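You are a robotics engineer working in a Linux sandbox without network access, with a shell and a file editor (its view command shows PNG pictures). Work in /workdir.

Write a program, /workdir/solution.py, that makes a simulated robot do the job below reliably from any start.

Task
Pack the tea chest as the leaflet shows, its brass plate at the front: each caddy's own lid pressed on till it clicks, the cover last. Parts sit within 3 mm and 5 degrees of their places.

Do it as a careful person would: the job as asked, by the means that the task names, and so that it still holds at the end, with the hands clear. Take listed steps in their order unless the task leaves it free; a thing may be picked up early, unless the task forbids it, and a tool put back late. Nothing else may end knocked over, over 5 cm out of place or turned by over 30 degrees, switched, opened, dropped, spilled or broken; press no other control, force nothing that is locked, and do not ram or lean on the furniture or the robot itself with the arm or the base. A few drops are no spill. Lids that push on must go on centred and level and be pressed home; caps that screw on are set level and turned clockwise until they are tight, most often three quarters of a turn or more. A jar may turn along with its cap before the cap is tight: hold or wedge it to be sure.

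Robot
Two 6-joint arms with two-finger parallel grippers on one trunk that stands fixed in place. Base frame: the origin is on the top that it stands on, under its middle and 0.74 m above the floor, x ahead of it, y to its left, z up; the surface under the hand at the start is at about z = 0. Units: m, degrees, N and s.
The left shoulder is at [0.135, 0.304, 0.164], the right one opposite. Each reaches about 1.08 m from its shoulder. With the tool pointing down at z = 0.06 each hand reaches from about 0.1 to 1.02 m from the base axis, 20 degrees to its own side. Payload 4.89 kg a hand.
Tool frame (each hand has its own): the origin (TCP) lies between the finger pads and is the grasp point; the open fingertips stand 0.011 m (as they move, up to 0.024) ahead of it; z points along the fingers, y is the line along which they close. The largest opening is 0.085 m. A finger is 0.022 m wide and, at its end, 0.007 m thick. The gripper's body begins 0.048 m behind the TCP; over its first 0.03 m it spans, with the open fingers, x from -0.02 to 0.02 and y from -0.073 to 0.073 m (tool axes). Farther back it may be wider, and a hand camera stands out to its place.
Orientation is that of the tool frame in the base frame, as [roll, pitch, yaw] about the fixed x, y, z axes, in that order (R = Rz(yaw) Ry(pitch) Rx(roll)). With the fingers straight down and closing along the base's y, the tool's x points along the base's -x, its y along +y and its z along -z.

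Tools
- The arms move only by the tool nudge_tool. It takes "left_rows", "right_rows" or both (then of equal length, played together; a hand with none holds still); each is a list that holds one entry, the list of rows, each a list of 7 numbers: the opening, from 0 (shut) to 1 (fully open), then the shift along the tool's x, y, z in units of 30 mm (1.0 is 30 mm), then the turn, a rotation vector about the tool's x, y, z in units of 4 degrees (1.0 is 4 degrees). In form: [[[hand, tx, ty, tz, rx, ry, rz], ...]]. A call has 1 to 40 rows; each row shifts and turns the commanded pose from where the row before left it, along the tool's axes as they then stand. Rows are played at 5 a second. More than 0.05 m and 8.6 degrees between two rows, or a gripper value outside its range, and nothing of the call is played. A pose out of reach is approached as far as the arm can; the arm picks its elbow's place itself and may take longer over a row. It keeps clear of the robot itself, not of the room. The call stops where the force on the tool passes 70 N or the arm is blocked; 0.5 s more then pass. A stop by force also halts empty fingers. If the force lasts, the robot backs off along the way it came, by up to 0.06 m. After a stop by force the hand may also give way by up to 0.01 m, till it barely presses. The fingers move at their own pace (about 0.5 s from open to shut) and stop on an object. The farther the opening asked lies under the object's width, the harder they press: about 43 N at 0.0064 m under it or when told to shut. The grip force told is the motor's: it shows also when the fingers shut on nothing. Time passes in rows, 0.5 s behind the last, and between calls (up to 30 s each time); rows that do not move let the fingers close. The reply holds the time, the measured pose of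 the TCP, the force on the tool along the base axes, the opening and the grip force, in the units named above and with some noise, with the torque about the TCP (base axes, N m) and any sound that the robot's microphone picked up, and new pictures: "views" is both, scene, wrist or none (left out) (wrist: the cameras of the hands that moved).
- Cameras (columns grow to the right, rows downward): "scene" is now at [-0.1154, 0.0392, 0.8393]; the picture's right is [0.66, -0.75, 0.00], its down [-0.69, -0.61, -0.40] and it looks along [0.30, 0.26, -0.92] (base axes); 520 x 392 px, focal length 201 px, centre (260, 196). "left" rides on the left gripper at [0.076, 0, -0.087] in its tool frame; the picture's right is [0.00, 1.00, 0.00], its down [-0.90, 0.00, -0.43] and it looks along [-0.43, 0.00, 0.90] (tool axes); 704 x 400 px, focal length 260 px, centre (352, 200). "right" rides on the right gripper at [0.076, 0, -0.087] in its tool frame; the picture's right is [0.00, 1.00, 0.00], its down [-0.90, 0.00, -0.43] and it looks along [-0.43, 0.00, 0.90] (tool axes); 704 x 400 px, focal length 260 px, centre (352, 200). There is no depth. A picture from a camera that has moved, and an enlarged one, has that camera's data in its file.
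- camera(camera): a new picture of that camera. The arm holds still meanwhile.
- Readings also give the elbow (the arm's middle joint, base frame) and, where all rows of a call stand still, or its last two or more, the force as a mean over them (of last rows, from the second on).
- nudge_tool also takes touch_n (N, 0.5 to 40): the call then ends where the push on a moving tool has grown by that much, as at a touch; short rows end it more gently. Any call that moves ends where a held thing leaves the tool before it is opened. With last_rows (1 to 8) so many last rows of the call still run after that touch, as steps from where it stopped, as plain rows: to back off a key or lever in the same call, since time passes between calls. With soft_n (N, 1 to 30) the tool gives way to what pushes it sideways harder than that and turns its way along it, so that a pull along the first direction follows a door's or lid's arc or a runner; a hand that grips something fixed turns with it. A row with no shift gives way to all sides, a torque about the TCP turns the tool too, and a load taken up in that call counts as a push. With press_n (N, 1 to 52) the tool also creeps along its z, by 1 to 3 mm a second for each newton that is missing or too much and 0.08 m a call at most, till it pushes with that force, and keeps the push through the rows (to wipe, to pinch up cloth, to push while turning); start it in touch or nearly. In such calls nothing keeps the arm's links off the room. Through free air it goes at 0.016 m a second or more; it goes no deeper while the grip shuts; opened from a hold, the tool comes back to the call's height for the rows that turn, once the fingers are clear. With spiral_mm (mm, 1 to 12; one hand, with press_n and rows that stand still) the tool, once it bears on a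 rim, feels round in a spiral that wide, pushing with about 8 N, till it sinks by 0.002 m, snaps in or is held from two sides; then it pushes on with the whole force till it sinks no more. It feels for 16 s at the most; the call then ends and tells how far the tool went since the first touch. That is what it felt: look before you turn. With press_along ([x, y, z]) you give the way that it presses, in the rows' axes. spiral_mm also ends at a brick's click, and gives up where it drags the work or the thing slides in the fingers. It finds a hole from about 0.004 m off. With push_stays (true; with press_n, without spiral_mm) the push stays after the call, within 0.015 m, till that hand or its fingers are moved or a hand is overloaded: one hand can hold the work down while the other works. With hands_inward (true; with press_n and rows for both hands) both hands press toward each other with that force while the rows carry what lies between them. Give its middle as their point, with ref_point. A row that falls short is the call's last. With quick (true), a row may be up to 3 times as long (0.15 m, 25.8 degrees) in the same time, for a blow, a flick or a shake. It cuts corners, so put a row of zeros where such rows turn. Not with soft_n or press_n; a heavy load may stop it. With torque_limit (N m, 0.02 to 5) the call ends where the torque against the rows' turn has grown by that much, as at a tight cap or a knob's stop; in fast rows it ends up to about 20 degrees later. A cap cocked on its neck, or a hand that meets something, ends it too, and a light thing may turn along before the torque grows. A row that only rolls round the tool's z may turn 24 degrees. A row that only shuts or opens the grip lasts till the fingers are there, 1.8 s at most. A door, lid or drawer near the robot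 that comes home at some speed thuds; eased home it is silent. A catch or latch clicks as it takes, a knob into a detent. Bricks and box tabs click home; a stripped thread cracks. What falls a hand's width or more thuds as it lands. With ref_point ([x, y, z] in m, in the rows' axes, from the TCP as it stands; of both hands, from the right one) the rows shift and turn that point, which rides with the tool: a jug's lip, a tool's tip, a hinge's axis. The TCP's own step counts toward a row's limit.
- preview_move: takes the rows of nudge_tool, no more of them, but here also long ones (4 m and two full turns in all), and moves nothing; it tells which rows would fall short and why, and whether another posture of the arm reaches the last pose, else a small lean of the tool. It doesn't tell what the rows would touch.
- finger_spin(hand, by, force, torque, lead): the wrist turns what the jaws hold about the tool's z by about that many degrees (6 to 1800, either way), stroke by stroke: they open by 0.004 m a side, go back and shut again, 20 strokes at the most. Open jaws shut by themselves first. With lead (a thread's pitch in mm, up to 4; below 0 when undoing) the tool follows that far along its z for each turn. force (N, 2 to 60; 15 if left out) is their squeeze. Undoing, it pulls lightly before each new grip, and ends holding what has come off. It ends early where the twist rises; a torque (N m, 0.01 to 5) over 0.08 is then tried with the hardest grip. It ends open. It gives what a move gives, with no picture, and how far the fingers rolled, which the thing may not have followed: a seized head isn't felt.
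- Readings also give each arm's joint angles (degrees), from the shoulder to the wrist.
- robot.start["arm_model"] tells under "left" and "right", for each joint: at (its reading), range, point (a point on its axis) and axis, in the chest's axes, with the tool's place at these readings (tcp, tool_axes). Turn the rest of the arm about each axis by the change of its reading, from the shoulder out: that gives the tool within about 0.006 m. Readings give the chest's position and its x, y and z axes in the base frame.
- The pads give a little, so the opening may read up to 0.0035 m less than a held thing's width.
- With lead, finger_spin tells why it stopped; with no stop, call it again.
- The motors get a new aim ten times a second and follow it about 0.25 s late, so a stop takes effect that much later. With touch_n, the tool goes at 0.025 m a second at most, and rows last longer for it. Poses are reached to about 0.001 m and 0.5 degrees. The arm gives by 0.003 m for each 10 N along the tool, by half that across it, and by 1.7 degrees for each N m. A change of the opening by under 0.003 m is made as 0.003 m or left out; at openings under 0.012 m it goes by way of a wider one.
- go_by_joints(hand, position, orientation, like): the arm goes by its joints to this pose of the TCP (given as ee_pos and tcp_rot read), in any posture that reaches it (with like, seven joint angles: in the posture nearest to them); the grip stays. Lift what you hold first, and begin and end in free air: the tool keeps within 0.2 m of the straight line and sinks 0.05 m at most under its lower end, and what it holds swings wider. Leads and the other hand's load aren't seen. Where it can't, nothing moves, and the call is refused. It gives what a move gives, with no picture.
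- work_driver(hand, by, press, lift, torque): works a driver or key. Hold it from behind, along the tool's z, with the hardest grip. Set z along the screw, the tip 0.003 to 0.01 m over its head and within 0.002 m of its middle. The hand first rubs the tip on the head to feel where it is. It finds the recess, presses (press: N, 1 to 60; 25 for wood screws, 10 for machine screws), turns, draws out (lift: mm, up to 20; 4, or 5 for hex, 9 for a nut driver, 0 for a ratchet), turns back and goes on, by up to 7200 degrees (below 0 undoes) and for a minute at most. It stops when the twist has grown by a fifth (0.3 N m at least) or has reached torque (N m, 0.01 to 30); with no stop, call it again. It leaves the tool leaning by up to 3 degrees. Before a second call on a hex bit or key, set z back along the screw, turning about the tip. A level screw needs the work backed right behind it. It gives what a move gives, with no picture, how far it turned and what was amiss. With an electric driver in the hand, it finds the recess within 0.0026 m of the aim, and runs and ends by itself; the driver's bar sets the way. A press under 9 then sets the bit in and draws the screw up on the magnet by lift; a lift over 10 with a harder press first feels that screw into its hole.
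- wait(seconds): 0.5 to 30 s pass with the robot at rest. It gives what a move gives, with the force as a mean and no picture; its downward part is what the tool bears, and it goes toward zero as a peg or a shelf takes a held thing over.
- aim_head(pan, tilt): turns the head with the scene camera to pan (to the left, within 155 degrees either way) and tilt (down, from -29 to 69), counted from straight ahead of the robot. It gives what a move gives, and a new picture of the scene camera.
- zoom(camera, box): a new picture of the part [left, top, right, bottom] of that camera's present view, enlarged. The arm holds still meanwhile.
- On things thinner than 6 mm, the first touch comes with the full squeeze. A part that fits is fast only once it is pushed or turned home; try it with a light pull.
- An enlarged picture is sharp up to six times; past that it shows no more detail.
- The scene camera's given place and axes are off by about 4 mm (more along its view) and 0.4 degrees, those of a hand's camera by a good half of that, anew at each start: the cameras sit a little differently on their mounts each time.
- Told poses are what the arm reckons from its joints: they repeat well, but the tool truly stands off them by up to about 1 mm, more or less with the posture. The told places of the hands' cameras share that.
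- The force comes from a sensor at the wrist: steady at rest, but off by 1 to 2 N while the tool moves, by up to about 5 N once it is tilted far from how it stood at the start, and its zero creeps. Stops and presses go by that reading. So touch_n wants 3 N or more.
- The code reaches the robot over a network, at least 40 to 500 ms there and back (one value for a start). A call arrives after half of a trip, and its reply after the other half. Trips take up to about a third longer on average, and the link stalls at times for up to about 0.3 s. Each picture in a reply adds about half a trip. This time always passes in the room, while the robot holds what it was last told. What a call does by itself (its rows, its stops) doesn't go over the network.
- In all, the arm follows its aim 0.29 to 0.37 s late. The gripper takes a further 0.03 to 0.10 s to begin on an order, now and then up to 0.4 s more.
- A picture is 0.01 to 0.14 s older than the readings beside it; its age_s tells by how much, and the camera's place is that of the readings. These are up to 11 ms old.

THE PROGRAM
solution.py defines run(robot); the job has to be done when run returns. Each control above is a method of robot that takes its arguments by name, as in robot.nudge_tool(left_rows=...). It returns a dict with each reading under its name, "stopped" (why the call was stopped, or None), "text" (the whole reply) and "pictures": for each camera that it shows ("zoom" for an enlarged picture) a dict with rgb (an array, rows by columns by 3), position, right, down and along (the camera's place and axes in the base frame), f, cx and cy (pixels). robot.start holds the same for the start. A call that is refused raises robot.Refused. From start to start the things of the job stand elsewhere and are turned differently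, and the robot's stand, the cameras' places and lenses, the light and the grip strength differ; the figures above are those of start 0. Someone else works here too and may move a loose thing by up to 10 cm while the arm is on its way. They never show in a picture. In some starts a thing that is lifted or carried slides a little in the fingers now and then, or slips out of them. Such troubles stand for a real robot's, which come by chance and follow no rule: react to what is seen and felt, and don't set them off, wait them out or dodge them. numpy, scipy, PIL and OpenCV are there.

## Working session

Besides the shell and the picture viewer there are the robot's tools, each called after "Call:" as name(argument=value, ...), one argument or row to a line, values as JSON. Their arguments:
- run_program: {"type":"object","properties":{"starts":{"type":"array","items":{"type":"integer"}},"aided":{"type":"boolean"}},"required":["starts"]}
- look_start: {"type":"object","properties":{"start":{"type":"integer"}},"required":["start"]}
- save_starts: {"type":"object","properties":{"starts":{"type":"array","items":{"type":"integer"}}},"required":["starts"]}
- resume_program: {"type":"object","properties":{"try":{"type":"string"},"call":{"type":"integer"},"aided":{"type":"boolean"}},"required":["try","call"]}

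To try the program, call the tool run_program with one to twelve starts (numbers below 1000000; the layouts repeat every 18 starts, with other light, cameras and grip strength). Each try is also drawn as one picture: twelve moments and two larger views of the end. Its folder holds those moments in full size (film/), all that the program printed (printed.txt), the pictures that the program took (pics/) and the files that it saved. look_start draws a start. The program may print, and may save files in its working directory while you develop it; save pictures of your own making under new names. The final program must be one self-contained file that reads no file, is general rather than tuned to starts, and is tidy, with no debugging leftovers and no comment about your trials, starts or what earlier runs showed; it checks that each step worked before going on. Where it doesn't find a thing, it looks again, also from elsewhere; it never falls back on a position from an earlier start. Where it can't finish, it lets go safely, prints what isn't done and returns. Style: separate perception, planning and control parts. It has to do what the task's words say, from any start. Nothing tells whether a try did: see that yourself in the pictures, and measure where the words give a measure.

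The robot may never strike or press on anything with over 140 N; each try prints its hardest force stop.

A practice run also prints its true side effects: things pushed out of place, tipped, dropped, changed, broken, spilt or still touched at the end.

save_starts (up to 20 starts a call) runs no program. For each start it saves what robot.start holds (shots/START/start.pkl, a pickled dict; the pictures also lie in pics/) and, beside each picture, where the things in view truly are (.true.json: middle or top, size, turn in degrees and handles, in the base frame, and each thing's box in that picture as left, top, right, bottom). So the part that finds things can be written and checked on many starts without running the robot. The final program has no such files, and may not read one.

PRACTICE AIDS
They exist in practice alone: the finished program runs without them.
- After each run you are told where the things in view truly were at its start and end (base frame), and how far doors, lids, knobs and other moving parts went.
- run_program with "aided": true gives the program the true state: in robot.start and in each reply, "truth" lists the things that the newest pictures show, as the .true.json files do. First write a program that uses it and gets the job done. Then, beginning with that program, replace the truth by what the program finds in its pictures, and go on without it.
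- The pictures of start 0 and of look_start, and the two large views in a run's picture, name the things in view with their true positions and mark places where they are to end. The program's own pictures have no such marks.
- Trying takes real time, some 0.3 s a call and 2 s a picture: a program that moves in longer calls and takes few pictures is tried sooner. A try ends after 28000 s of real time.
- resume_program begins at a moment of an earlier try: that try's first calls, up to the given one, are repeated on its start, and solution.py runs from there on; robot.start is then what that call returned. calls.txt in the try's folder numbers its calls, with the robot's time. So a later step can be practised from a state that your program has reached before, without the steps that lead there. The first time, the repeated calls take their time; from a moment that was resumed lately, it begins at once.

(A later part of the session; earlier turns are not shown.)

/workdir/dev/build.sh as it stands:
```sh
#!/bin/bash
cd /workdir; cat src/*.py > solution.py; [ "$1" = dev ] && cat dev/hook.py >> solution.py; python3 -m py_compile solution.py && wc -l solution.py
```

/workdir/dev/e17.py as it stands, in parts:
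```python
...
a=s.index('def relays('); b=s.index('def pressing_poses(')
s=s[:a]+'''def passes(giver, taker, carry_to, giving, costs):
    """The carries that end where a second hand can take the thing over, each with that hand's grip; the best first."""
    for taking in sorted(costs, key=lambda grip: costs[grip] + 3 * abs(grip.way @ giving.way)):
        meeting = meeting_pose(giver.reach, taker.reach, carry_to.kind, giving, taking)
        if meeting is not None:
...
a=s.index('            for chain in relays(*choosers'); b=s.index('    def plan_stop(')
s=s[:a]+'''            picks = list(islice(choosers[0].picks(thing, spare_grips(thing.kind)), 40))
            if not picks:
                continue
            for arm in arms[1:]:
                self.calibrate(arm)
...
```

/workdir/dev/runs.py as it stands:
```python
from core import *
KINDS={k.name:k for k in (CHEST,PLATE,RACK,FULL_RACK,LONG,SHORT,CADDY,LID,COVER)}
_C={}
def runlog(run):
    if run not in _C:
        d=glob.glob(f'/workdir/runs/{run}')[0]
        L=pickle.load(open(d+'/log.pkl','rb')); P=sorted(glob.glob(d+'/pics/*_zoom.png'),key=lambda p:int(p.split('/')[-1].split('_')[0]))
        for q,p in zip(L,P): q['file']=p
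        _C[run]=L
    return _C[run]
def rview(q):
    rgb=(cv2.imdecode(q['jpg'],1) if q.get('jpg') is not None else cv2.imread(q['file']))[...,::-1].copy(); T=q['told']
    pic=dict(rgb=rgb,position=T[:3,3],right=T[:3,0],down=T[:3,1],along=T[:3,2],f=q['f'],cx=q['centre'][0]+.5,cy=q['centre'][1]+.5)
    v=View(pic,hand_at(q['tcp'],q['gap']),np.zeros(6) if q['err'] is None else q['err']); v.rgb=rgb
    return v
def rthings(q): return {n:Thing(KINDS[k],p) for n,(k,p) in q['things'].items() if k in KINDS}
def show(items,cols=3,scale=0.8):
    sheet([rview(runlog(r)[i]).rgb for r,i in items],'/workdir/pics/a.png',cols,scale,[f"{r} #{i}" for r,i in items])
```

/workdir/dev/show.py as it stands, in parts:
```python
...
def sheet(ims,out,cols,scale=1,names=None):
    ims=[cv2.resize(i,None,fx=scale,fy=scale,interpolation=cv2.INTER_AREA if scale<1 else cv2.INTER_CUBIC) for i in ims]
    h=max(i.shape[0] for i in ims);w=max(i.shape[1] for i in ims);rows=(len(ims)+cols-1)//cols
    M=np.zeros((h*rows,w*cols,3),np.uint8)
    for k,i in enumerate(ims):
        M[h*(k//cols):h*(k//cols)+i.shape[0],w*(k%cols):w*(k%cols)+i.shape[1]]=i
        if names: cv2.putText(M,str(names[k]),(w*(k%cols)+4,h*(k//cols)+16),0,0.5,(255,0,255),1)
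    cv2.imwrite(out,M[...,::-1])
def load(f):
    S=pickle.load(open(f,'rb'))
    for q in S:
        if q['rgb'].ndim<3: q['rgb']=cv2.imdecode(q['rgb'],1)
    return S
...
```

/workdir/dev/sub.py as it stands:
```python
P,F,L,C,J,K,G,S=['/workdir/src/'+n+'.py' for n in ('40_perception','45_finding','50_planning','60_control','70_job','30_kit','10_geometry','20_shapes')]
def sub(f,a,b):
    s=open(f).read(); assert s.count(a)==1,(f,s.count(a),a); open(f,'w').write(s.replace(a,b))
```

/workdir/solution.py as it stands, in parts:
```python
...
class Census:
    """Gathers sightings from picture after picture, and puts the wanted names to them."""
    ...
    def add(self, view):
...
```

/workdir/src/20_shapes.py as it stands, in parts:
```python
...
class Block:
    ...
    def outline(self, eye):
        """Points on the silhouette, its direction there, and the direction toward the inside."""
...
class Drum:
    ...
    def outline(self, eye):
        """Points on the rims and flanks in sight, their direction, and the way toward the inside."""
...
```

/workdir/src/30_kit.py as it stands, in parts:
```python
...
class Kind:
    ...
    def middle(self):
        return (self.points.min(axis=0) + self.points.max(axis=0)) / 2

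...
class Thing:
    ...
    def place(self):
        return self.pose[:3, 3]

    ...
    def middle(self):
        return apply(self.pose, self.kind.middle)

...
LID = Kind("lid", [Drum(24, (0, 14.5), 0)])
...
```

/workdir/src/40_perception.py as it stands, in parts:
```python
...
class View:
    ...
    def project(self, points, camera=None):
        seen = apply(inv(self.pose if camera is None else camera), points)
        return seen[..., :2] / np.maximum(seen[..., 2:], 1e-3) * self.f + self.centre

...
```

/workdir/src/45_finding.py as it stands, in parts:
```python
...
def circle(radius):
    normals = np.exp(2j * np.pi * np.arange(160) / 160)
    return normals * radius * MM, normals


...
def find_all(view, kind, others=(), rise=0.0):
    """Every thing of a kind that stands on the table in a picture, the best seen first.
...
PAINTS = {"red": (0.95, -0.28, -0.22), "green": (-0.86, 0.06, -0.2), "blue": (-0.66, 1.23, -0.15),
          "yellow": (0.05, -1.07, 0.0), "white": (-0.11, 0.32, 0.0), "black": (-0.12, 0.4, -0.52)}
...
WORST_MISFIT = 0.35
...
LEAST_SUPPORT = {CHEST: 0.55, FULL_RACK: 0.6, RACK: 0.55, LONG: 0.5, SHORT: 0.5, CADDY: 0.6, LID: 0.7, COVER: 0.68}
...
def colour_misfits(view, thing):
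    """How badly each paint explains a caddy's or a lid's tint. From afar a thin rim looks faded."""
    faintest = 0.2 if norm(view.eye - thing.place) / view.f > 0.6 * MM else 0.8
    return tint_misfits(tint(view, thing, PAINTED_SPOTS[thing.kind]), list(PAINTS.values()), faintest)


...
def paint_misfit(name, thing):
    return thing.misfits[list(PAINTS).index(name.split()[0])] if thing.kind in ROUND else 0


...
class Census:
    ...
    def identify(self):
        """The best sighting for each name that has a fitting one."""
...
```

View /workdir/pics/a.png

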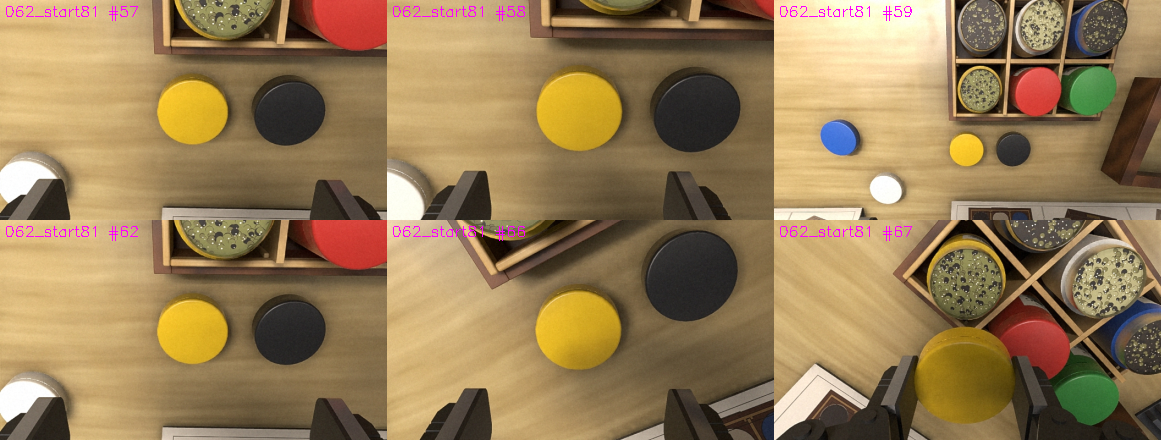

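```bash
cd /workdir/dev; head -30 ../runs/062_start81/log.txt | cut -c1-160; grep -n "class Census" -B2 -A75 ../src/45_finding.py | cut -c1-160; grep -n "^SURVEY_SPOTS\|^MAIN_SPOTS" -A2 ../src/*.py | cut -c1-200
```

```text
[0 0s] search 
[5 8s]  picture#0 left (199.7,199.6,360.5 y0.1 t0.2) f428
[8 13s]  picture#1 left (340.6,200.6,359.7 y0.1 t0.2) f428
[13 23s]  picture#2 right (200.7,-199.2,359.4 y-0.3 t0.2) f428
[16 27s]  picture#3 right (341.1,-200.3,359.8 y0.2 t0.2) f428
[21 36s]  picture#4 left (200.7,619.9,360.3 y0.1 t0.2) f428
[24 41s]  picture#5 left (339.8,619.7,360.8 y0.2 t0.1) f428
[27 46s]  picture#6 left (318.0,432.0,155.1 y0.2 t0.1) f574
[30 50s]  picture#7 left (327.0,447.9,154.9 y-60.1 t0.1) f363
[33 56s]  picture#8 left (327.4,417.4,154.9 y59.7 t0.1) f361
[36 61s]  picture#9 left (254.2,333.7,151.7 y29.8 t0.3) f620
[36 61s] examine cover
[39 65s]  picture#10 left (412.1,667.5,170.5 y-0.1 t0.1) f515
[39 65s]   fit#10 refit cover 0.89 (430.3,668.0,0.0 y-6.1 t0.0) moved[0.3 1.3 0. ] 
[42 68s]  picture#11 left (278.9,667.7,158.7 y-0.1 t0.0) f620
[42 68s] install long divider
[42 68s] examine long divider
[45 71s]  picture#12 left (319.8,668.3,159.9 y-0.1 t0.1) f620
[45 71s]   fit#12 refit long divider 0.79 (336.6,668.8,4.0 y-0.0 t0.0) moved[-0.4  0.  -0. ] 
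[45 71s] plan long divider chest  
[46 71s]   -> left pick (336.6,668.8,44.9 y90.0 t0.0) drop (336.1,433.8,48.9 y89.9 t0.0) w 0.004 open 0.02  righting 0 chest
[46 71s] grasp long divider
[48 76s]  picture#13 left (335.9,668.5,105.7 y89.8 t0.2) f364
[48 76s]   fit#13 refit long divider 0.92 (336.2,669.3,4.0 y-0.1 t0.0) moved[-0.4  0.5  0. ] 
[50 80s]       at (336.2,669.8,90.3 y89.7 t0.3) aim [336.2 669.3  89.9] F [0.3 0.2 0.8] 6
[51 82s]       at (336.0,669.6,45.9 y89.7 t0.2) aim [336.2 669.3  44.9] F [ 0.6 -0.1  0.2] 6
[52 84s]   gap 0.0041
[52 84s] bring_over
[56 88s]  picture#14 left (336.4,468.5,141.5 y90.3 t0.2) f260
[56 88s]   fit#14 fit_held long divider 0.94 (335.3,468.1,99.5 y0.3 t0.2) moved[-1. -0.  0.] 
230-# ---------------------------------------------------------------- perception: telling things apart
231-
232:class Census:
233-    """Gathers sightings from picture after picture, and puts the wanted names to them."""
234-    KINDS = {"chest": CHEST, "rack": FULL_RACK, "cover": COVER, "caddy": CADDY, "lid": LID}
235-
236-    def __init__(self, names, known):
237-        self.wanted = {name: self.KINDS[name.split()[-1]] for name in names}
238-        self.known = known
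239-        self.groups = []
240-
241-    def add(self, view):
242-        for kind in set(self.wanted.values()):
243-            for thing in find_all(view, kind, self.known, rise=4):
244-                if any(other.kind is kind and apart(other.pose, thing.pose) < 0.015 for other in self.known):
245-                    continue
246-                thing.misfits = colour_misfits(view, thing) if kind in ROUND else np.zeros(len(PAINTS))
247-                same = [group for group in self.groups
248-                        if group[0].kind is kind and apart(group[0].pose, thing.pose) < 0.015]
249-                if not same:
250-                    self.groups.append([])
251-                (same or self.groups)[-1].append(thing)
252-
253-    def identify(self):
254-        """The best sighting for each name that has a fitting one."""
255-        def misfit(name, thing, group):
256-            if thing.kind is not self.wanted[name]:
257-                return WORST_MISFIT
258-            return min(paint_misfit(name, thing) - 0.02 * sum(seen.support for seen in group), WORST_MISFIT)
259-
260-        names = list(self.wanted)
261-        things = [replace(max(group, key=lambda seen: seen.support),
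262-                          misfits=np.mean([seen.misfits for seen in group], axis=0)) for group in self.groups]
263-        costs = np.array([[misfit(name, *pair) for pair in zip(things, self.groups)] for name in names])
264-        return {names[row]: things[column]
265-                for row, column in zip(*linear_sum_assignment(costs)) if costs[row, column] < WORST_MISFIT}
266-
267-
268-def renamed_by_paint(things):
269-    """The same names and things, paired so that the paints fit best on the whole."""
270-    names, candidates = list(things), list(things.values())
271-    _, order = linear_sum_assignment([[paint_misfit(name, thing) for thing in candidates] for name in names])
272-    return {name: candidates[index] for name, index in zip(names, order)}
273-
274-
275-def dividers_in_rack(view, others):
276-    """The rack, its long divider, and the short ones from the nearer on; None if they are not all seen."""
277-    for full in find_all(view, FULL_RACK, others)[:1]:
278-        rack = Thing(RACK, full.pose)
279-        slots = [full.pose @ upright(x, 0, 0.004) for x in RACK_SLOTS]
280-        choices = []
281-        for long_slot in slots:
282-            in_order = sorted(slots, key=lambda slot: apart(slot, long_slot))
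283-            guesses = [Thing(kind, slot) for kind, slot in zip((LONG, SHORT, SHORT), in_order)]
284-            choices.append([fit([view], guess, looseness(1, 3), [*others, rack, *guesses[:slot], *guesses[slot + 1:]])
285-                            for slot, guess in enumerate(guesses)])
286-        whole = [dividers for dividers in choices if all(dividers)]
287-        if whole:
288-            return rack, *max(whole, key=lambda dividers: sum(divider.support for divider in dividers))
289-    return None
../src/50_planning.py:148:SURVEY_SPOTS = [(0.2, 0.2), (0.34, 0.2), (0.2, -0.2), (0.34, -0.2), (0.2, 0.62), (0.34, 0.62),
../src/50_planning.py-149-                (0.34, 0.42), (0.28, 0.0), (0.34, -0.45), (0.42, 0.2), (0.42, -0.2), (0.34, 0.85)]
../src/50_planning.py:150:MAIN_SPOTS = 6
../src/50_planning.py-151-CLOSE, WIDE = (0, -0.01, 0.24), (0, -0.045, 0.34)       # where the point looked at lies, in the camera's axes
../src/50_planning.py-152-
```

```bash
cd /workdir/dev; sed -n 1,135p ../src/45_finding.py | cut -c1-160
```

```text
# ---------------------------------------------------------------- perception: finding things

def rectangle(half_x, half_y, middle=0.0):
    """Points round a rectangle and its normals there, as complex numbers, from half sizes in mm."""
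    xs, ys = np.arange(-half_x, half_x, 1.0), np.arange(-half_y, half_y, 1.0)
    points = np.r_[xs + 1j * half_y, xs - 1j * half_y, half_x + 1j * ys, -half_x + 1j * ys]
    return middle + points * MM, np.r_[np.full(2 * len(xs), 1j), np.ones(2 * len(ys))]


def circle(radius):
    normals = np.exp(2j * np.pi * np.arange(160) / 160)
    return normals * radius * MM, normals


# What each kind shows from above: the height of that figure, the figure, and a cell size for it.
TOP_FIGURES = {
    CHEST: (0.042, [rectangle(60, 89)], 2 * MM),
    COVER: (0.051, [rectangle(66, 95), rectangle(50, 79)], 2 * MM),
    FULL_RACK: (0.048, [rectangle(2, 55, x) for x in RACK_SLOTS], 1.5 * MM),
    CADDY: (0.060, [circle(21)], 1.2 * MM),
    LID: (0.015, [circle(24)], 1.2 * MM),
}


def edge_directions(view, z, cell):
    """The picture laid flat at a height: its corner, and each cell's edge at twice its angle."""
    eye = view.eye
    corners = np.array(list(product(*zip((0, 0), view.size))))
    rays = np.column_stack([(corners - view.centre) / view.f, np.ones(4)]) @ view.pose[:3, :3].T
    spread = rays[:, :2] / np.maximum(-rays[:, 2:], 1e-3) * (eye[2] - z)
    low, high = [eye[:2] + np.clip(end, -0.45, 0.45) for end in (spread.min(axis=0), spread.max(axis=0))]
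    xs, ys = np.meshgrid(*[np.arange(a, b, cell) for a, b in zip(low, high)], indexing="ij")
    points = np.stack([xs, ys, np.full_like(xs, z)], axis=-1)
    smooth = cv2.GaussianBlur(view.image, (0, 0), 0.5 * cell * view.f / (eye[2] - z))
    along_y, along_x = contrast_of(sample(smooth, view.project(points)))
    slope = along_x + 1j * along_y
    power = (np.abs(slope) ** 2).mean(axis=-1) + (1.5 * FAINT_EDGE) ** 2
    return low, (slope ** 2).mean(axis=-1) / power * view.frames(points)


def sightings(view, kind, most):
    """The likeliest rough poses of a kind's top figure in a picture."""
    z, figures, cell = TOP_FIGURES[kind]
    points, normals = [np.concatenate(column) for column in zip(*figures)]
    low, directions = edge_directions(view, z, cell)
    shape = [cv2.getOptimalDFTSize(n + int(np.abs(points).max() / cell)) for n in directions.shape]
    spectrum = fft2(directions, shape)
    yaws = [0] if kind in ROUND else np.arange(-90, 90, 3)
    scores = []
    for yaw in yaws:
        spin, stencil = np.exp(1j * np.radians(yaw)), np.zeros(shape, np.complex64)
        cells = np.round(points * spin / cell)
        np.add.at(stencil, (cells.real.astype(int), cells.imag.astype(int)), (normals * spin) ** 2)
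        match = ifft2(spectrum * fft2(stencil).conj()).real / len(points)
        scores.append(match[:directions.shape[0], :directions.shape[1]])
    score, which = np.max(scores, axis=0), np.argmax(scores, axis=0)
    peaks = np.argwhere((score == maximum_filter(score, int(0.03 / cell))) & (score > 0.3))
    peaks = sorted(peaks, key=lambda peak: -score[tuple(peak)])[:most]
    return [Thing(kind, upright(*(low + peak * cell), 0, yaws[which[tuple(peak)]])) for peak in peaks]


def find_all(view, kind, others=(), rise=0.0):
    """Every thing of a kind that stands on the table in a picture, the best seen first.

    If the camera is not quite where it is thought to be, a large thing may seem to rise by some mm.
    """
    loose = looseness(2, 2) if kind in ROUND else looseness(2, 2, rise, yaw=1.5)
    fitted = [fit([view], guess, loose, others) for guess in sightings(view, kind, 14 if kind in ROUND else 3)]
    return sorted((thing for thing in fitted if thing and looks_like(view, thing)),
                  key=lambda thing: -thing.support)


# ---------------------------------------------------------------- perception: looks

# A tint is redness, blueness and lightness, measured against the table's.
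TINT_AXES = np.array([[1, -1, 0], [-0.5, -0.5, 1], [0.2, 0.2, 0.2]])
PAINTS = {"red": (0.95, -0.28, -0.22), "green": (-0.86, 0.06, -0.2), "blue": (-0.66, 1.23, -0.15),
          "yellow": (0.05, -1.07, 0.0), "white": (-0.11, 0.32, 0.0), "black": (-0.12, 0.4, -0.52)}
PALE_WOOD, DARK_WOOD = (0.04, -0.08, 0.0), (0.25, 0.1, -0.35)
SHEEN = np.array([-0.03, 0.1, -0.07])       # what any glossy paint fades to
WORST_MISFIT = 0.35
PAINTED_SPOTS = {LID: ring(0.012, 0.015, 24),
                 CADDY: np.vstack([ring(0.0229, 0.05, 96), ring(0.024, 0.047, 48)])}


def tint_of(view, colours):
    return np.log((colours + 10) / (view.table_colour + 10)) @ TINT_AXES.T


def tints(view, thing, points, others=()):
    """The tints at those of a thing's points that are in sight."""
    points = apply(thing.pose, points)
    return tint_of(view, view.colours(points)[view.shows(points, [thing, *others])])


def tint(view, thing, points):
    seen = tints(view, thing, points)
    return np.median(seen, axis=0) if len(seen) else np.full(3, np.nan)


def grain(view, thing, z):
    """How speckled a round thing's top is: tea leaves are, paint is not."""
    rings = [apply(thing.pose, ring(radius * MM, z, 90)) for radius in (9, 11, 13, 15, 17)]
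    grey = view.colours(np.array(rings)).mean(axis=-1)
    return np.abs(grey - np.roll(grey, 4, axis=1)).mean() / (grey.mean() + 10)


LEAST_SUPPORT = {CHEST: 0.55, FULL_RACK: 0.6, RACK: 0.55, LONG: 0.5, SHORT: 0.5, CADDY: 0.6, LID: 0.7, COVER: 0.68}


def looks_like(view, thing):
    """Whether a fitted outline also has the looks of its kind."""
    if thing.support < LEAST_SUPPORT[thing.kind]:
        return False
    if thing.kind is CADDY:
        return grain(view, thing, 0.058) > 0.06
    if thing.kind is LID:
        stands_out = norm(tint(view, thing, PAINTED_SPOTS[LID]) - tint(view, thing, ring(0.034, 0, 36)))
        return grain(view, thing, 0.015) < 0.05 and stands_out > 0.25
    if thing.kind is FULL_RACK:
        plate = [(x, y, 0.004) for x in (-0.053, -0.024, -0.016, 0.016, 0.024, 0.053)
                 for y in np.linspace(-0.035, 0.035, 8)]
        _, blueness, lightness = tints(view, thing, plate).T
        return ((blueness > 0.2) & (lightness < -0.1)).sum() > 0.75 * len(blueness)
    return True


def covered_by(view, points):
    """The pixels within the hull of these points."""
    hull = cv2.convexHull(np.int32(view.project(points).clip(-5000, 5000)))
    return cv2.fillConvexPoly(np.zeros(view.size[::-1], np.uint8), hull, 1) > 0
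```

```bash
cd /workdir/dev; cat > t_c81.py <<'E'
from runs import *
L=runlog('062_start81'); ims=[]
for i in range(6):
    v=rview(L[i]); im=v.rgb.copy()
    for t in find_all(v,LID,[],4):
        m=colour_misfits(v,t); print(i,np.round(t.place[:2]*1000),round(t.support,2),list(PAINTS)[m.argmin()],np.round(m.min(),2))
        cv2.circle(im,tuple(np.int32(v.project(t.middle[None])[0])),30,(255,0,255),1)
    ims.append(im)
sheet(ims,'/workdir/pics/a.png',2,0.8,[str(i) for i in range(6)])
print({n:np.round(t.place[:2]*1000) for n,t in rthings(L[7]).items()})
E
python3 t_c81.py | cut -c1-600
```

```text
1 [447. 363.] 0.98 yellow 0.12
1 [493. 102.] 0.97 green 0.02
1 [448. 429.] 0.95 black 0.14
1 [429. 186.] 0.95 blue 0.02
1 [428. 282.] 0.95 red 0.06
1 [509. 239.] 0.85 white 0.0
3 [497. 106.] 0.96 green 0.03
5 [450. 425.] 0.98 black 0.04
5 [429. 278.] 0.94 red 0.1
5 [449. 359.] 0.91 yellow 0.07
5 [511. 235.] 0.89 white 0.07
{'chest': array([336., 432.]), 'rack': array([297., 668.]), 'green caddy': array([336., 198.]), 'red caddy': array([174., 158.]), 'yellow caddy': array([331., 288.]), 'blue caddy': array([207., 305.]), 'white caddy': array([273.,  96.]), 'black caddy': array([253., 197.]), 'green lid': array([493., 102.]), 'red lid': array([428., 282.]), 'yellow lid': array([447., 363.]), 'blue lid': array([429., 186.]), 'white lid': array([511., 235.]), 'black lid': array([ 531., -162.]), 'cover': array([430., 667.])}
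```

View /workdir/pics/a.png

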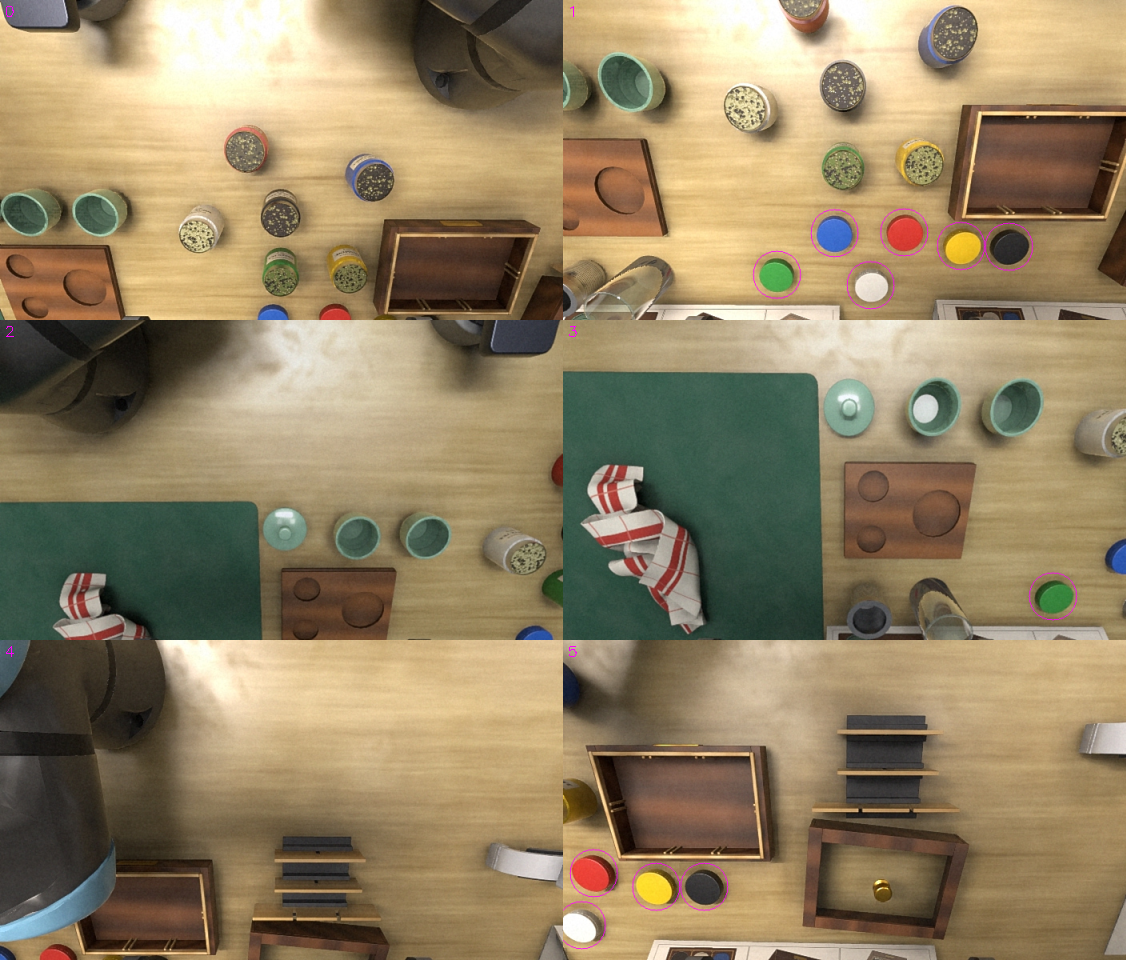

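```bash
cd /workdir/dev; ls ../runs/062_start81 | head; cat > t_false.py <<'E'
from runs import *
from runs import _C
import os,collections
runs=sorted(os.path.basename(d) for d in glob.glob('/workdir/runs/0*') if os.path.exists(d+'/log.pkl') and int(os.path.basename(d)[:3])>=30)
S={}
for run in runs:
    try: L=runlog(run)
    except Exception: continue
    q=next((q for q in L if len(q['things'])>=15),None)
    if q is not None:
        n=next(i for i,x in enumerate(L) if x is q)
        S[run]=({k:p[:2,3] for k,(kind,p) in q['things'].items() if kind in ('lid','caddy','cover','chest')},n)
    del _C[run]
by=collections.defaultdict(list)
for run,(s,n) in S.items(): by[int(run.split('start')[1])%18].append(run)
TR={}
for lay,rs in sorted(by.items()):
    TR[lay]={k:np.median([S[r][0][k] for r in rs if k in S[r][0]],axis=0) for k in S[rs[-1]][0]}
    for r in rs:
        for k,p in S[r][0].items():
            if k in TR[lay] and norm(p-TR[lay][k])>.03: print(lay,len(rs),r,k,np.round(p*1000),np.round(TR[lay][k]*1000))
print(len(S),{l:len(r) for l,r in sorted(by.items())})
pickle.dump((S,TR),open('census_truth.pkl','wb'))
E
timeout 550 python3 t_false.py 2>&1 | cut -c1-200 | tail -40
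```

```text
calls.txt
film
film.png
log.pkl
log.txt
pics
printed.txt
solution.py
9 12 062_start81 black lid [ 531. -162.] [450. 430.]
9 12 062_start99 green caddy [ 250. -112.] [336. 200.]
138 {0: 13, 1: 9, 2: 11, 3: 5, 4: 11, 5: 4, 6: 14, 7: 16, 8: 5, 9: 12, 10: 6, 11: 4, 12: 5, 13: 9, 14: 3, 15: 3, 16: 4, 17: 4}
```

```bash
cd /workdir/dev; ls ../runs/062_start99/pics | head -8; cat > t_false2.py <<'E'
from runs import *
from runs import _C
import multiprocessing as mp,os
S,TR=pickle.load(open('census_truth.pkl','rb'))
names=[f'{c} {k}' for c in PAINTS for k in ('caddy','lid')]+['cover','chest','rack']
def go(run):
    L=runlog(run); n=S[run][1]; c=Census(names,[])
    for q in L[:n]:
        if abs(q['tcp'][2,3]-.36)>.01: break
        q=dict(q)
        if 'file' in q and cv2.imread(q['file']).shape[1]==704: q['jpg']=None
        c.add(rview(q))
    del _C[run]
    return run,[[(t.kind.name,t.pose,t.support,t.misfits) for t in g] for g in c.groups]
runs=[r for r in S if int(r[:3])>=47]
print(len(runs))
with mp.Pool(2) as P_: R=dict(P_.imap(go,runs))
pickle.dump(R,open('census_groups.pkl','wb'))
E
OMP_NUM_THREADS=1 timeout 575 python3 t_false2.py 2>&1 | cut -c1-200 | tail; diff <(sed -n '/perception: finding things/,/perception: things in any/p' backup/final_057.py) <(sed -n '/perception: finding things/,/perception: things in any/p' ../solution.py) | head -40 | cut -c1-160
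```

```text
000_left.json
000_left.png
000_right.json
000_right.png
000_scene.json
000_scene.png
006_zoom.json
006_zoom.png
73
```

```bash
cd /workdir/dev; ls -la census_groups.pkl; cat > t_false3.py <<'E'
from runs import *
S,TR=pickle.load(open('census_truth.pkl','rb')); R=pickle.load(open('census_groups.pkl','rb'))
import collections
T=collections.defaultdict(list)
for run,G in R.items():
    tr=TR[int(run.split('start')[1])%18]
    for g in G:
        k=g[0][0]
        if k not in('lid','caddy'): continue
        best=max(g,key=lambda t:t[2]); m=np.mean([t[3] for t in g],axis=0); p=best[1][:2,3]
        real=[n for n,q in tr.items() if n.endswith(k) and norm(q-p)<.02]
        if real: T[k].append((best[2],sum(t[2] for t in g),m[list(PAINTS).index(real[0].split()[0])],len(g)))
        elif m.min()<.4: print(run,k,np.round(p*1000),len(g),round(best[2],2),list(PAINTS)[m.argmin()],round(m.min(),2))
for k,v in T.items(): print(k,len(v),np.percentile(v,[0,1,5,25,50,75,95,99,100],axis=0).T)
E
python3 t_false3.py | cut -c1-200
```

```text
-rw-r--r-- 1 agent agent 729831 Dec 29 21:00 census_groups.pkl
047_start92 lid [ 204. -157.] 1 0.71 blue 0.14
056_start128 caddy [ 204. -158.] 1 0.6 green 0.19
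057_start162 lid [ 151. -155.] 1 0.77 blue 0.17
057_start162 lid [ 540. -231.] 1 0.73 green 0.21
057_start163 lid [ 209. -156.] 1 0.71 blue 0.14
057_start174 lid [ 252. -420.] 1 0.86 blue 0.13
062_start81 lid [ 531. -162.] 1 0.72 black 0.03
062_start99 caddy [ 250. -112.] 1 0.61 green 0.14
caddy 438 [[0.61 0.63 0.66 0.73 0.77 0.81 0.86 0.9  0.93]
 [0.61 0.63 0.68 0.8  1.46 1.6  3.61 4.43 4.93]
 [0.01 0.02 0.02 0.05 0.12 0.15 0.2  0.25 0.26]
 [1.   1.   1.   1.   2.   2.   5.   6.   6.  ]]
lid 438 [[ 0.76  0.82  0.86  0.93  0.96  0.97  0.98  0.99  0.99]
 [ 0.81  0.87  0.95  1.75  1.91  3.14  5.72  7.69  8.96]
 [ 0.    0.01  0.01  0.03  0.05  0.07  0.1   0.12  0.19]
 [ 1.    1.    1.    2.    2.    3.75  6.    8.   10.  ]]
```

```bash
cd /workdir/dev; cat > t_false4.py <<'E'
from runs import *
S,TR=pickle.load(open('census_truth.pkl','rb')); R=pickle.load(open('census_groups.pkl','rb'))
import collections
T=collections.defaultdict(list); Fa=[]
for run,G in R.items():
    tr=TR[int(run.split('start')[1])%18]
    for g in G:
        k=g[0][0]
        if k not in('lid','caddy'): continue
        best=max(g,key=lambda t:t[2]); m=np.mean([t[3] for t in g],axis=0); p=best[1][:2,3]
        real=[n for n,q in tr.items() if n.endswith(k) and norm(q-p)<.02]
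        if real: T[real[0]].append((best[2],sum(t[2] for t in g),m[list(PAINTS).index(real[0].split()[0])],len(g),run))
        elif m.min()<.4: Fa.append((list(PAINTS)[m.argmin()]+' '+k,best[2],sum(t[2] for t in g),m.min(),run))
for w,s in ((0,.02),(.5,.02),(1,.02),(2,.02),(.5,.1),(1,.1),(0,.3),(1,.3)):
    print(w,s,[f"{np.mean([m-w*b-s*su>f[3]-w*f[1]-s*f[2] for b,su,m,n,r in T[f[0]]]):.2f}" for f in Fa])
for f in Fa: print(f,[np.round(t[:4],2) for t in T[f[0]] if t[4]==f[4]])
E
python3 t_false4.py | cut -c1-200
```

```text
0 0.02 ['0.00', '0.08', '0.00', '0.00', '0.00', '0.00', '0.23', '0.45']
0.5 0.02 ['0.00', '0.03', '0.00', '0.00', '0.00', '0.00', '0.00', '0.05']
1 0.02 ['0.00', '0.00', '0.00', '0.00', '0.00', '0.00', '0.00', '0.03']
2 0.02 ['0.00', '0.00', '0.00', '0.00', '0.00', '0.00', '0.00', '0.00']
0.5 0.1 ['0.00', '0.00', '0.00', '0.00', '0.00', '0.00', '0.00', '0.05']
1 0.1 ['0.00', '0.00', '0.00', '0.00', '0.00', '0.00', '0.00', '0.01']
0 0.3 ['0.00', '0.05', '0.00', '0.00', '0.00', '0.00', '0.00', '0.05']
1 0.3 ['0.00', '0.00', '0.00', '0.00', '0.00', '0.00', '0.00', '0.00']
('blue lid', 0.7059401629176176, 0.7059401629176176, np.float64(0.14410923680686943), '047_start92') [array([0.99, 7.73, 0.07, 8.  ])]
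('green caddy', 0.6035277521099587, 0.6035277521099587, np.float64(0.19156538453543415), '056_start128') [array([0.8 , 3.8 , 0.13, 5.  ])]
('blue lid', 0.7672860328419334, 0.7672860328419334, np.float64(0.17019869278003177), '057_start162') [array([0.98, 3.81, 0.07, 4.  ])]
('green lid', 0.7309092118022196, 0.7309092118022196, np.float64(0.20649761336766842), '057_start162') [array([0.98, 3.79, 0.08, 4.  ])]
('blue lid', 0.7136996324748841, 0.7136996324748841, np.float64(0.1414758476834667), '057_start163') [array([0.99, 3.84, 0.06, 4.  ])]
('blue lid', 0.8587292843543362, 0.8587292843543362, np.float64(0.12908036192953468), '057_start174') [array([0.94, 5.47, 0.1 , 6.  ])]
('black lid', 0.7150176101954498, 0.7150176101954498, np.float64(0.030608313567948055), '062_start81') [array([0.98, 1.94, 0.09, 2.  ])]
('green caddy', 0.6097198909537812, 0.6097198909537812, np.float64(0.13912830087558542), '062_start99') [array([0.7 , 1.38, 0.18, 2.  ])]
```

```bash
cd /workdir/dev; cat > e24.py <<'E'
from sub import *
sub(F,'''            if thing.kind is not self.wanted[name]:
                return WORST_MISFIT
            return min(paint_misfit(name, thing) - 0.02 * sum(seen.support for seen in group), WORST_MISFIT)
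''','''            by_paint = paint_misfit(name, thing) - 0.02 * sum(seen.support for seen in group)
            if thing.kind is not self.wanted[name] or by_paint >= WORST_MISFIT:
                return WORST_MISFIT
            return by_paint - 1.5 * (thing.support - LEAST_SUPPORT[thing.kind])
''')
sub(F,'''"""The best sighting for each name that has a fitting one."""''','''"""For each name that has a fitting sighting, the one with the best paint and the plainest outline."""''')
E
python3 e24.py; grep -n "def paint_misfit" -A5 ../src/*.py | cut -c1-160; cat > t_false5.py <<'E'
from runs import *
S,TR=pickle.load(open('census_truth.pkl','rb')); R=pickle.load(open('census_groups.pkl','rb'))
names=[f'{c} {k}' for c in PAINTS for k in ('caddy','lid')]+['cover','chest','rack']
bad=0
for run,G in R.items():
    tr=TR[int(run.split('start')[1])%18]; c=Census(names,[])
    for g in G:
        c.groups.append([])
        for k,p,s,m in g:
            t=Thing(KINDS[k],p); t.support=s; t.misfits=m; c.groups[-1].append(t)
    f=c.identify()
    for n in names:
        if n not in f: print(run,'missing',n)
        elif n in tr and norm(f[n].place[:2]-tr[n])>.02: print(run,n,'wrong'); bad+=1
print(len(R),bad)
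E
python3 t_false5.py | cut -c1-200
```

```text
../src/45_finding.py:174:def paint_misfit(name, thing):
../src/45_finding.py-175-    return thing.misfits[list(PAINTS).index(name.split()[0])] if thing.kind in ROUND else 0
../src/45_finding.py-176-
../src/45_finding.py-177-
../src/45_finding.py-178-def shows_plate(view, chest):
../src/45_finding.py-179-    """Whether the chest's front is, at some height, much yellower in its middle than beside it."""Traceback (most recent call last):
  File "/workdir/dev/t_false5.py", line 11, in <module>
    f=c.identify()
  File "/workdir/src/45_finding.py", line 264, in identify
    costs = np.array([[misfit(name, *pair) for pair in zip(things, self.groups)] for name in names])
                       ~~~~~~^^^^^^^^^^^^^
  File "/workdir/src/45_finding.py", line 256, in misfit
    by_paint = paint_misfit(name, thing) - 0.02 * sum(seen.support for seen in group)
               ~~~~~~~~~~~~^^^^^^^^^^^^^
  File "/workdir/src/45_finding.py", line 175, in paint_misfit
    return thing.misfits[list(PAINTS).index(name.split()[0])] if thing.kind in ROUND else 0
                         ~~~~~~~~~~~~~~~~~~^^^^^^^^^^^^^^^^^
ValueError: 'cover' is not in list
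```

```bash
cd /workdir/dev; cat > e25.py <<'E'
from sub import *
sub(F,'''            by_paint = paint_misfit(name, thing) - 0.02 * sum(seen.support for seen in group)
            if thing.kind is not self.wanted[name] or by_paint >= WORST_MISFIT:
                return WORST_MISFIT
            return by_paint - 1.5 * (thing.support - LEAST_SUPPORT[thing.kind])
''','''            if thing.kind is not self.wanted[name]:
                return WORST_MISFIT
            by_paint = paint_misfit(name, thing) - 0.02 * sum(seen.support for seen in group)
            plainness = thing.support - LEAST_SUPPORT[thing.kind]
            return by_paint - 1.5 * plainness if by_paint < WORST_MISFIT else WORST_MISFIT
''')
E
python3 e25.py; python3 t_false5.py | cut -c1-200; cd ..; sed -n 1,400p runs/062_start99/log.txt | grep -n "green caddy" -A3 | head -40 | cut -c1-170
```

```text
73 0
161:[169 227s] install green caddy
162:[169 227s] examine green caddy
163-[174 234s]  picture#24 left (232.3,-112.6,164.3 y0.1 t0.2) f620
164-[174 234s]   fit#24 refit caddy 0.40 (243.7,-106.3,0.0 y-0.0 t0.0) moved[-6.   6.1  0. ] 
165-[177 237s]  picture#25 left (242.3,-97.2,164.7 y-59.8 t0.1) f620
--
167:[177 237s] mislay green caddy
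168:[177 237s] SETBACK examine the green caddy was not where it had been
169:[177 237s] SETBACK install the green caddy was not where it had been
170:[177 237s] install green caddy
171:[177 237s] locate green caddy   
172-[180 240s]  picture#26 left (221.7,-112.2,271.0 y0.0 t0.3) f428
173-[183 243s]  picture#27 left (235.7,-87.7,270.4 y-59.8 t0.1) f428
174-[186 248s]  picture#28 left (236.1,-137.2,270.5 y60.2 t0.2) f428
--
176:[186 248s] locate green caddy   
177-[189 261s]  picture#29 left (121.6,-5.9,270.6 y-0.1 t0.1) f428
178-[192 264s]  picture#30 left (135.3,19.0,270.1 y-60.1 t0.1) f428
179-[195 269s]  picture#31 left (135.6,-31.2,270.2 y59.7 t0.3) f428
--
181:[195 269s] locate green caddy   
182-[196 269s]    preview l (row 8: the arm would meet the other arm; short by 0.012 m and 4.0 deg
183-[199 283s]  picture#32 left (125.3,-211.6,270.5 y-29.9 t0.2) f428
184-[200 283s]    preview l (row 2: the arm would meet the other arm; short by 0.004 m and 8.0 deg
--
189:[207 291s] locate green caddy   
190-[208 291s]    preview l (row 1: the arm would meet the other arm; short by 0.024 m and 4.0 deg
191-[209 291s]    preview l (row 1: the arm would meet the other arm; short by 0.014 m and 4.0 deg
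192-[210 291s]    preview l (row 1: the arm would meet the other arm; short by 0.025 m and 2.0 deg
--
198:[220 321s] locate green caddy   
199-[223 333s]  picture#38 left (381.5,-5.8,269.8 y0.0 t0.2) f428
200-[226 336s]  picture#39 left (395.8,18.2,270.5 y-59.9 t0.1) f428
201-[229 341s]  picture#40 left (395.4,-31.0,270.3 y59.8 t0.2) f428
--
203:[229 341s] locate green caddy   
204-[232 354s]  picture#41 left (381.4,-225.9,269.7 y0.2 t0.3) f428
205-[235 357s]  picture#42 left (396.4,-201.1,269.7 y-60.1 t0.2) f428
206-[238 362s]  picture#43 left (395.4,-251.1,270.0 y60.0 t0.2) f428
--
```

```bash
cd /workdir; dev/build.sh; awk 'length>120' solution.py | wc -l; python3 dev/unused.py | cut -c1-200 | head; grep -n "open(\|pickle\|truth\|import " solution.py | cut -c1-140; cp solution.py dev/backup/final_063.py; cp -r src dev/backup/src_063; ls runs | sed 's/.*start//' | sort -n | uniq | tail -15 | tr '\n' ' '
```

```text
2635 solution.py
0
7:from dataclasses import dataclass, field, replace
8:from functools import cached_property, lru_cache
9:from itertools import combinations, islice, product
11:import cv2
12:import numpy as np
13:from numpy.linalg import inv, norm
14:from scipy.fft import fft2, ifft2
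15:from scipy.ndimage import gaussian_filter, maximum_filter, maximum_filter1d, uniform_filter1d
16:from scipy.optimize import least_squares, linear_sum_assignment
17:from scipy.spatial.transform import Rotation
177 178 179 1008 1009 1010 1012 1013 1014 1015 1016 1017 1018 1019 1021 
```

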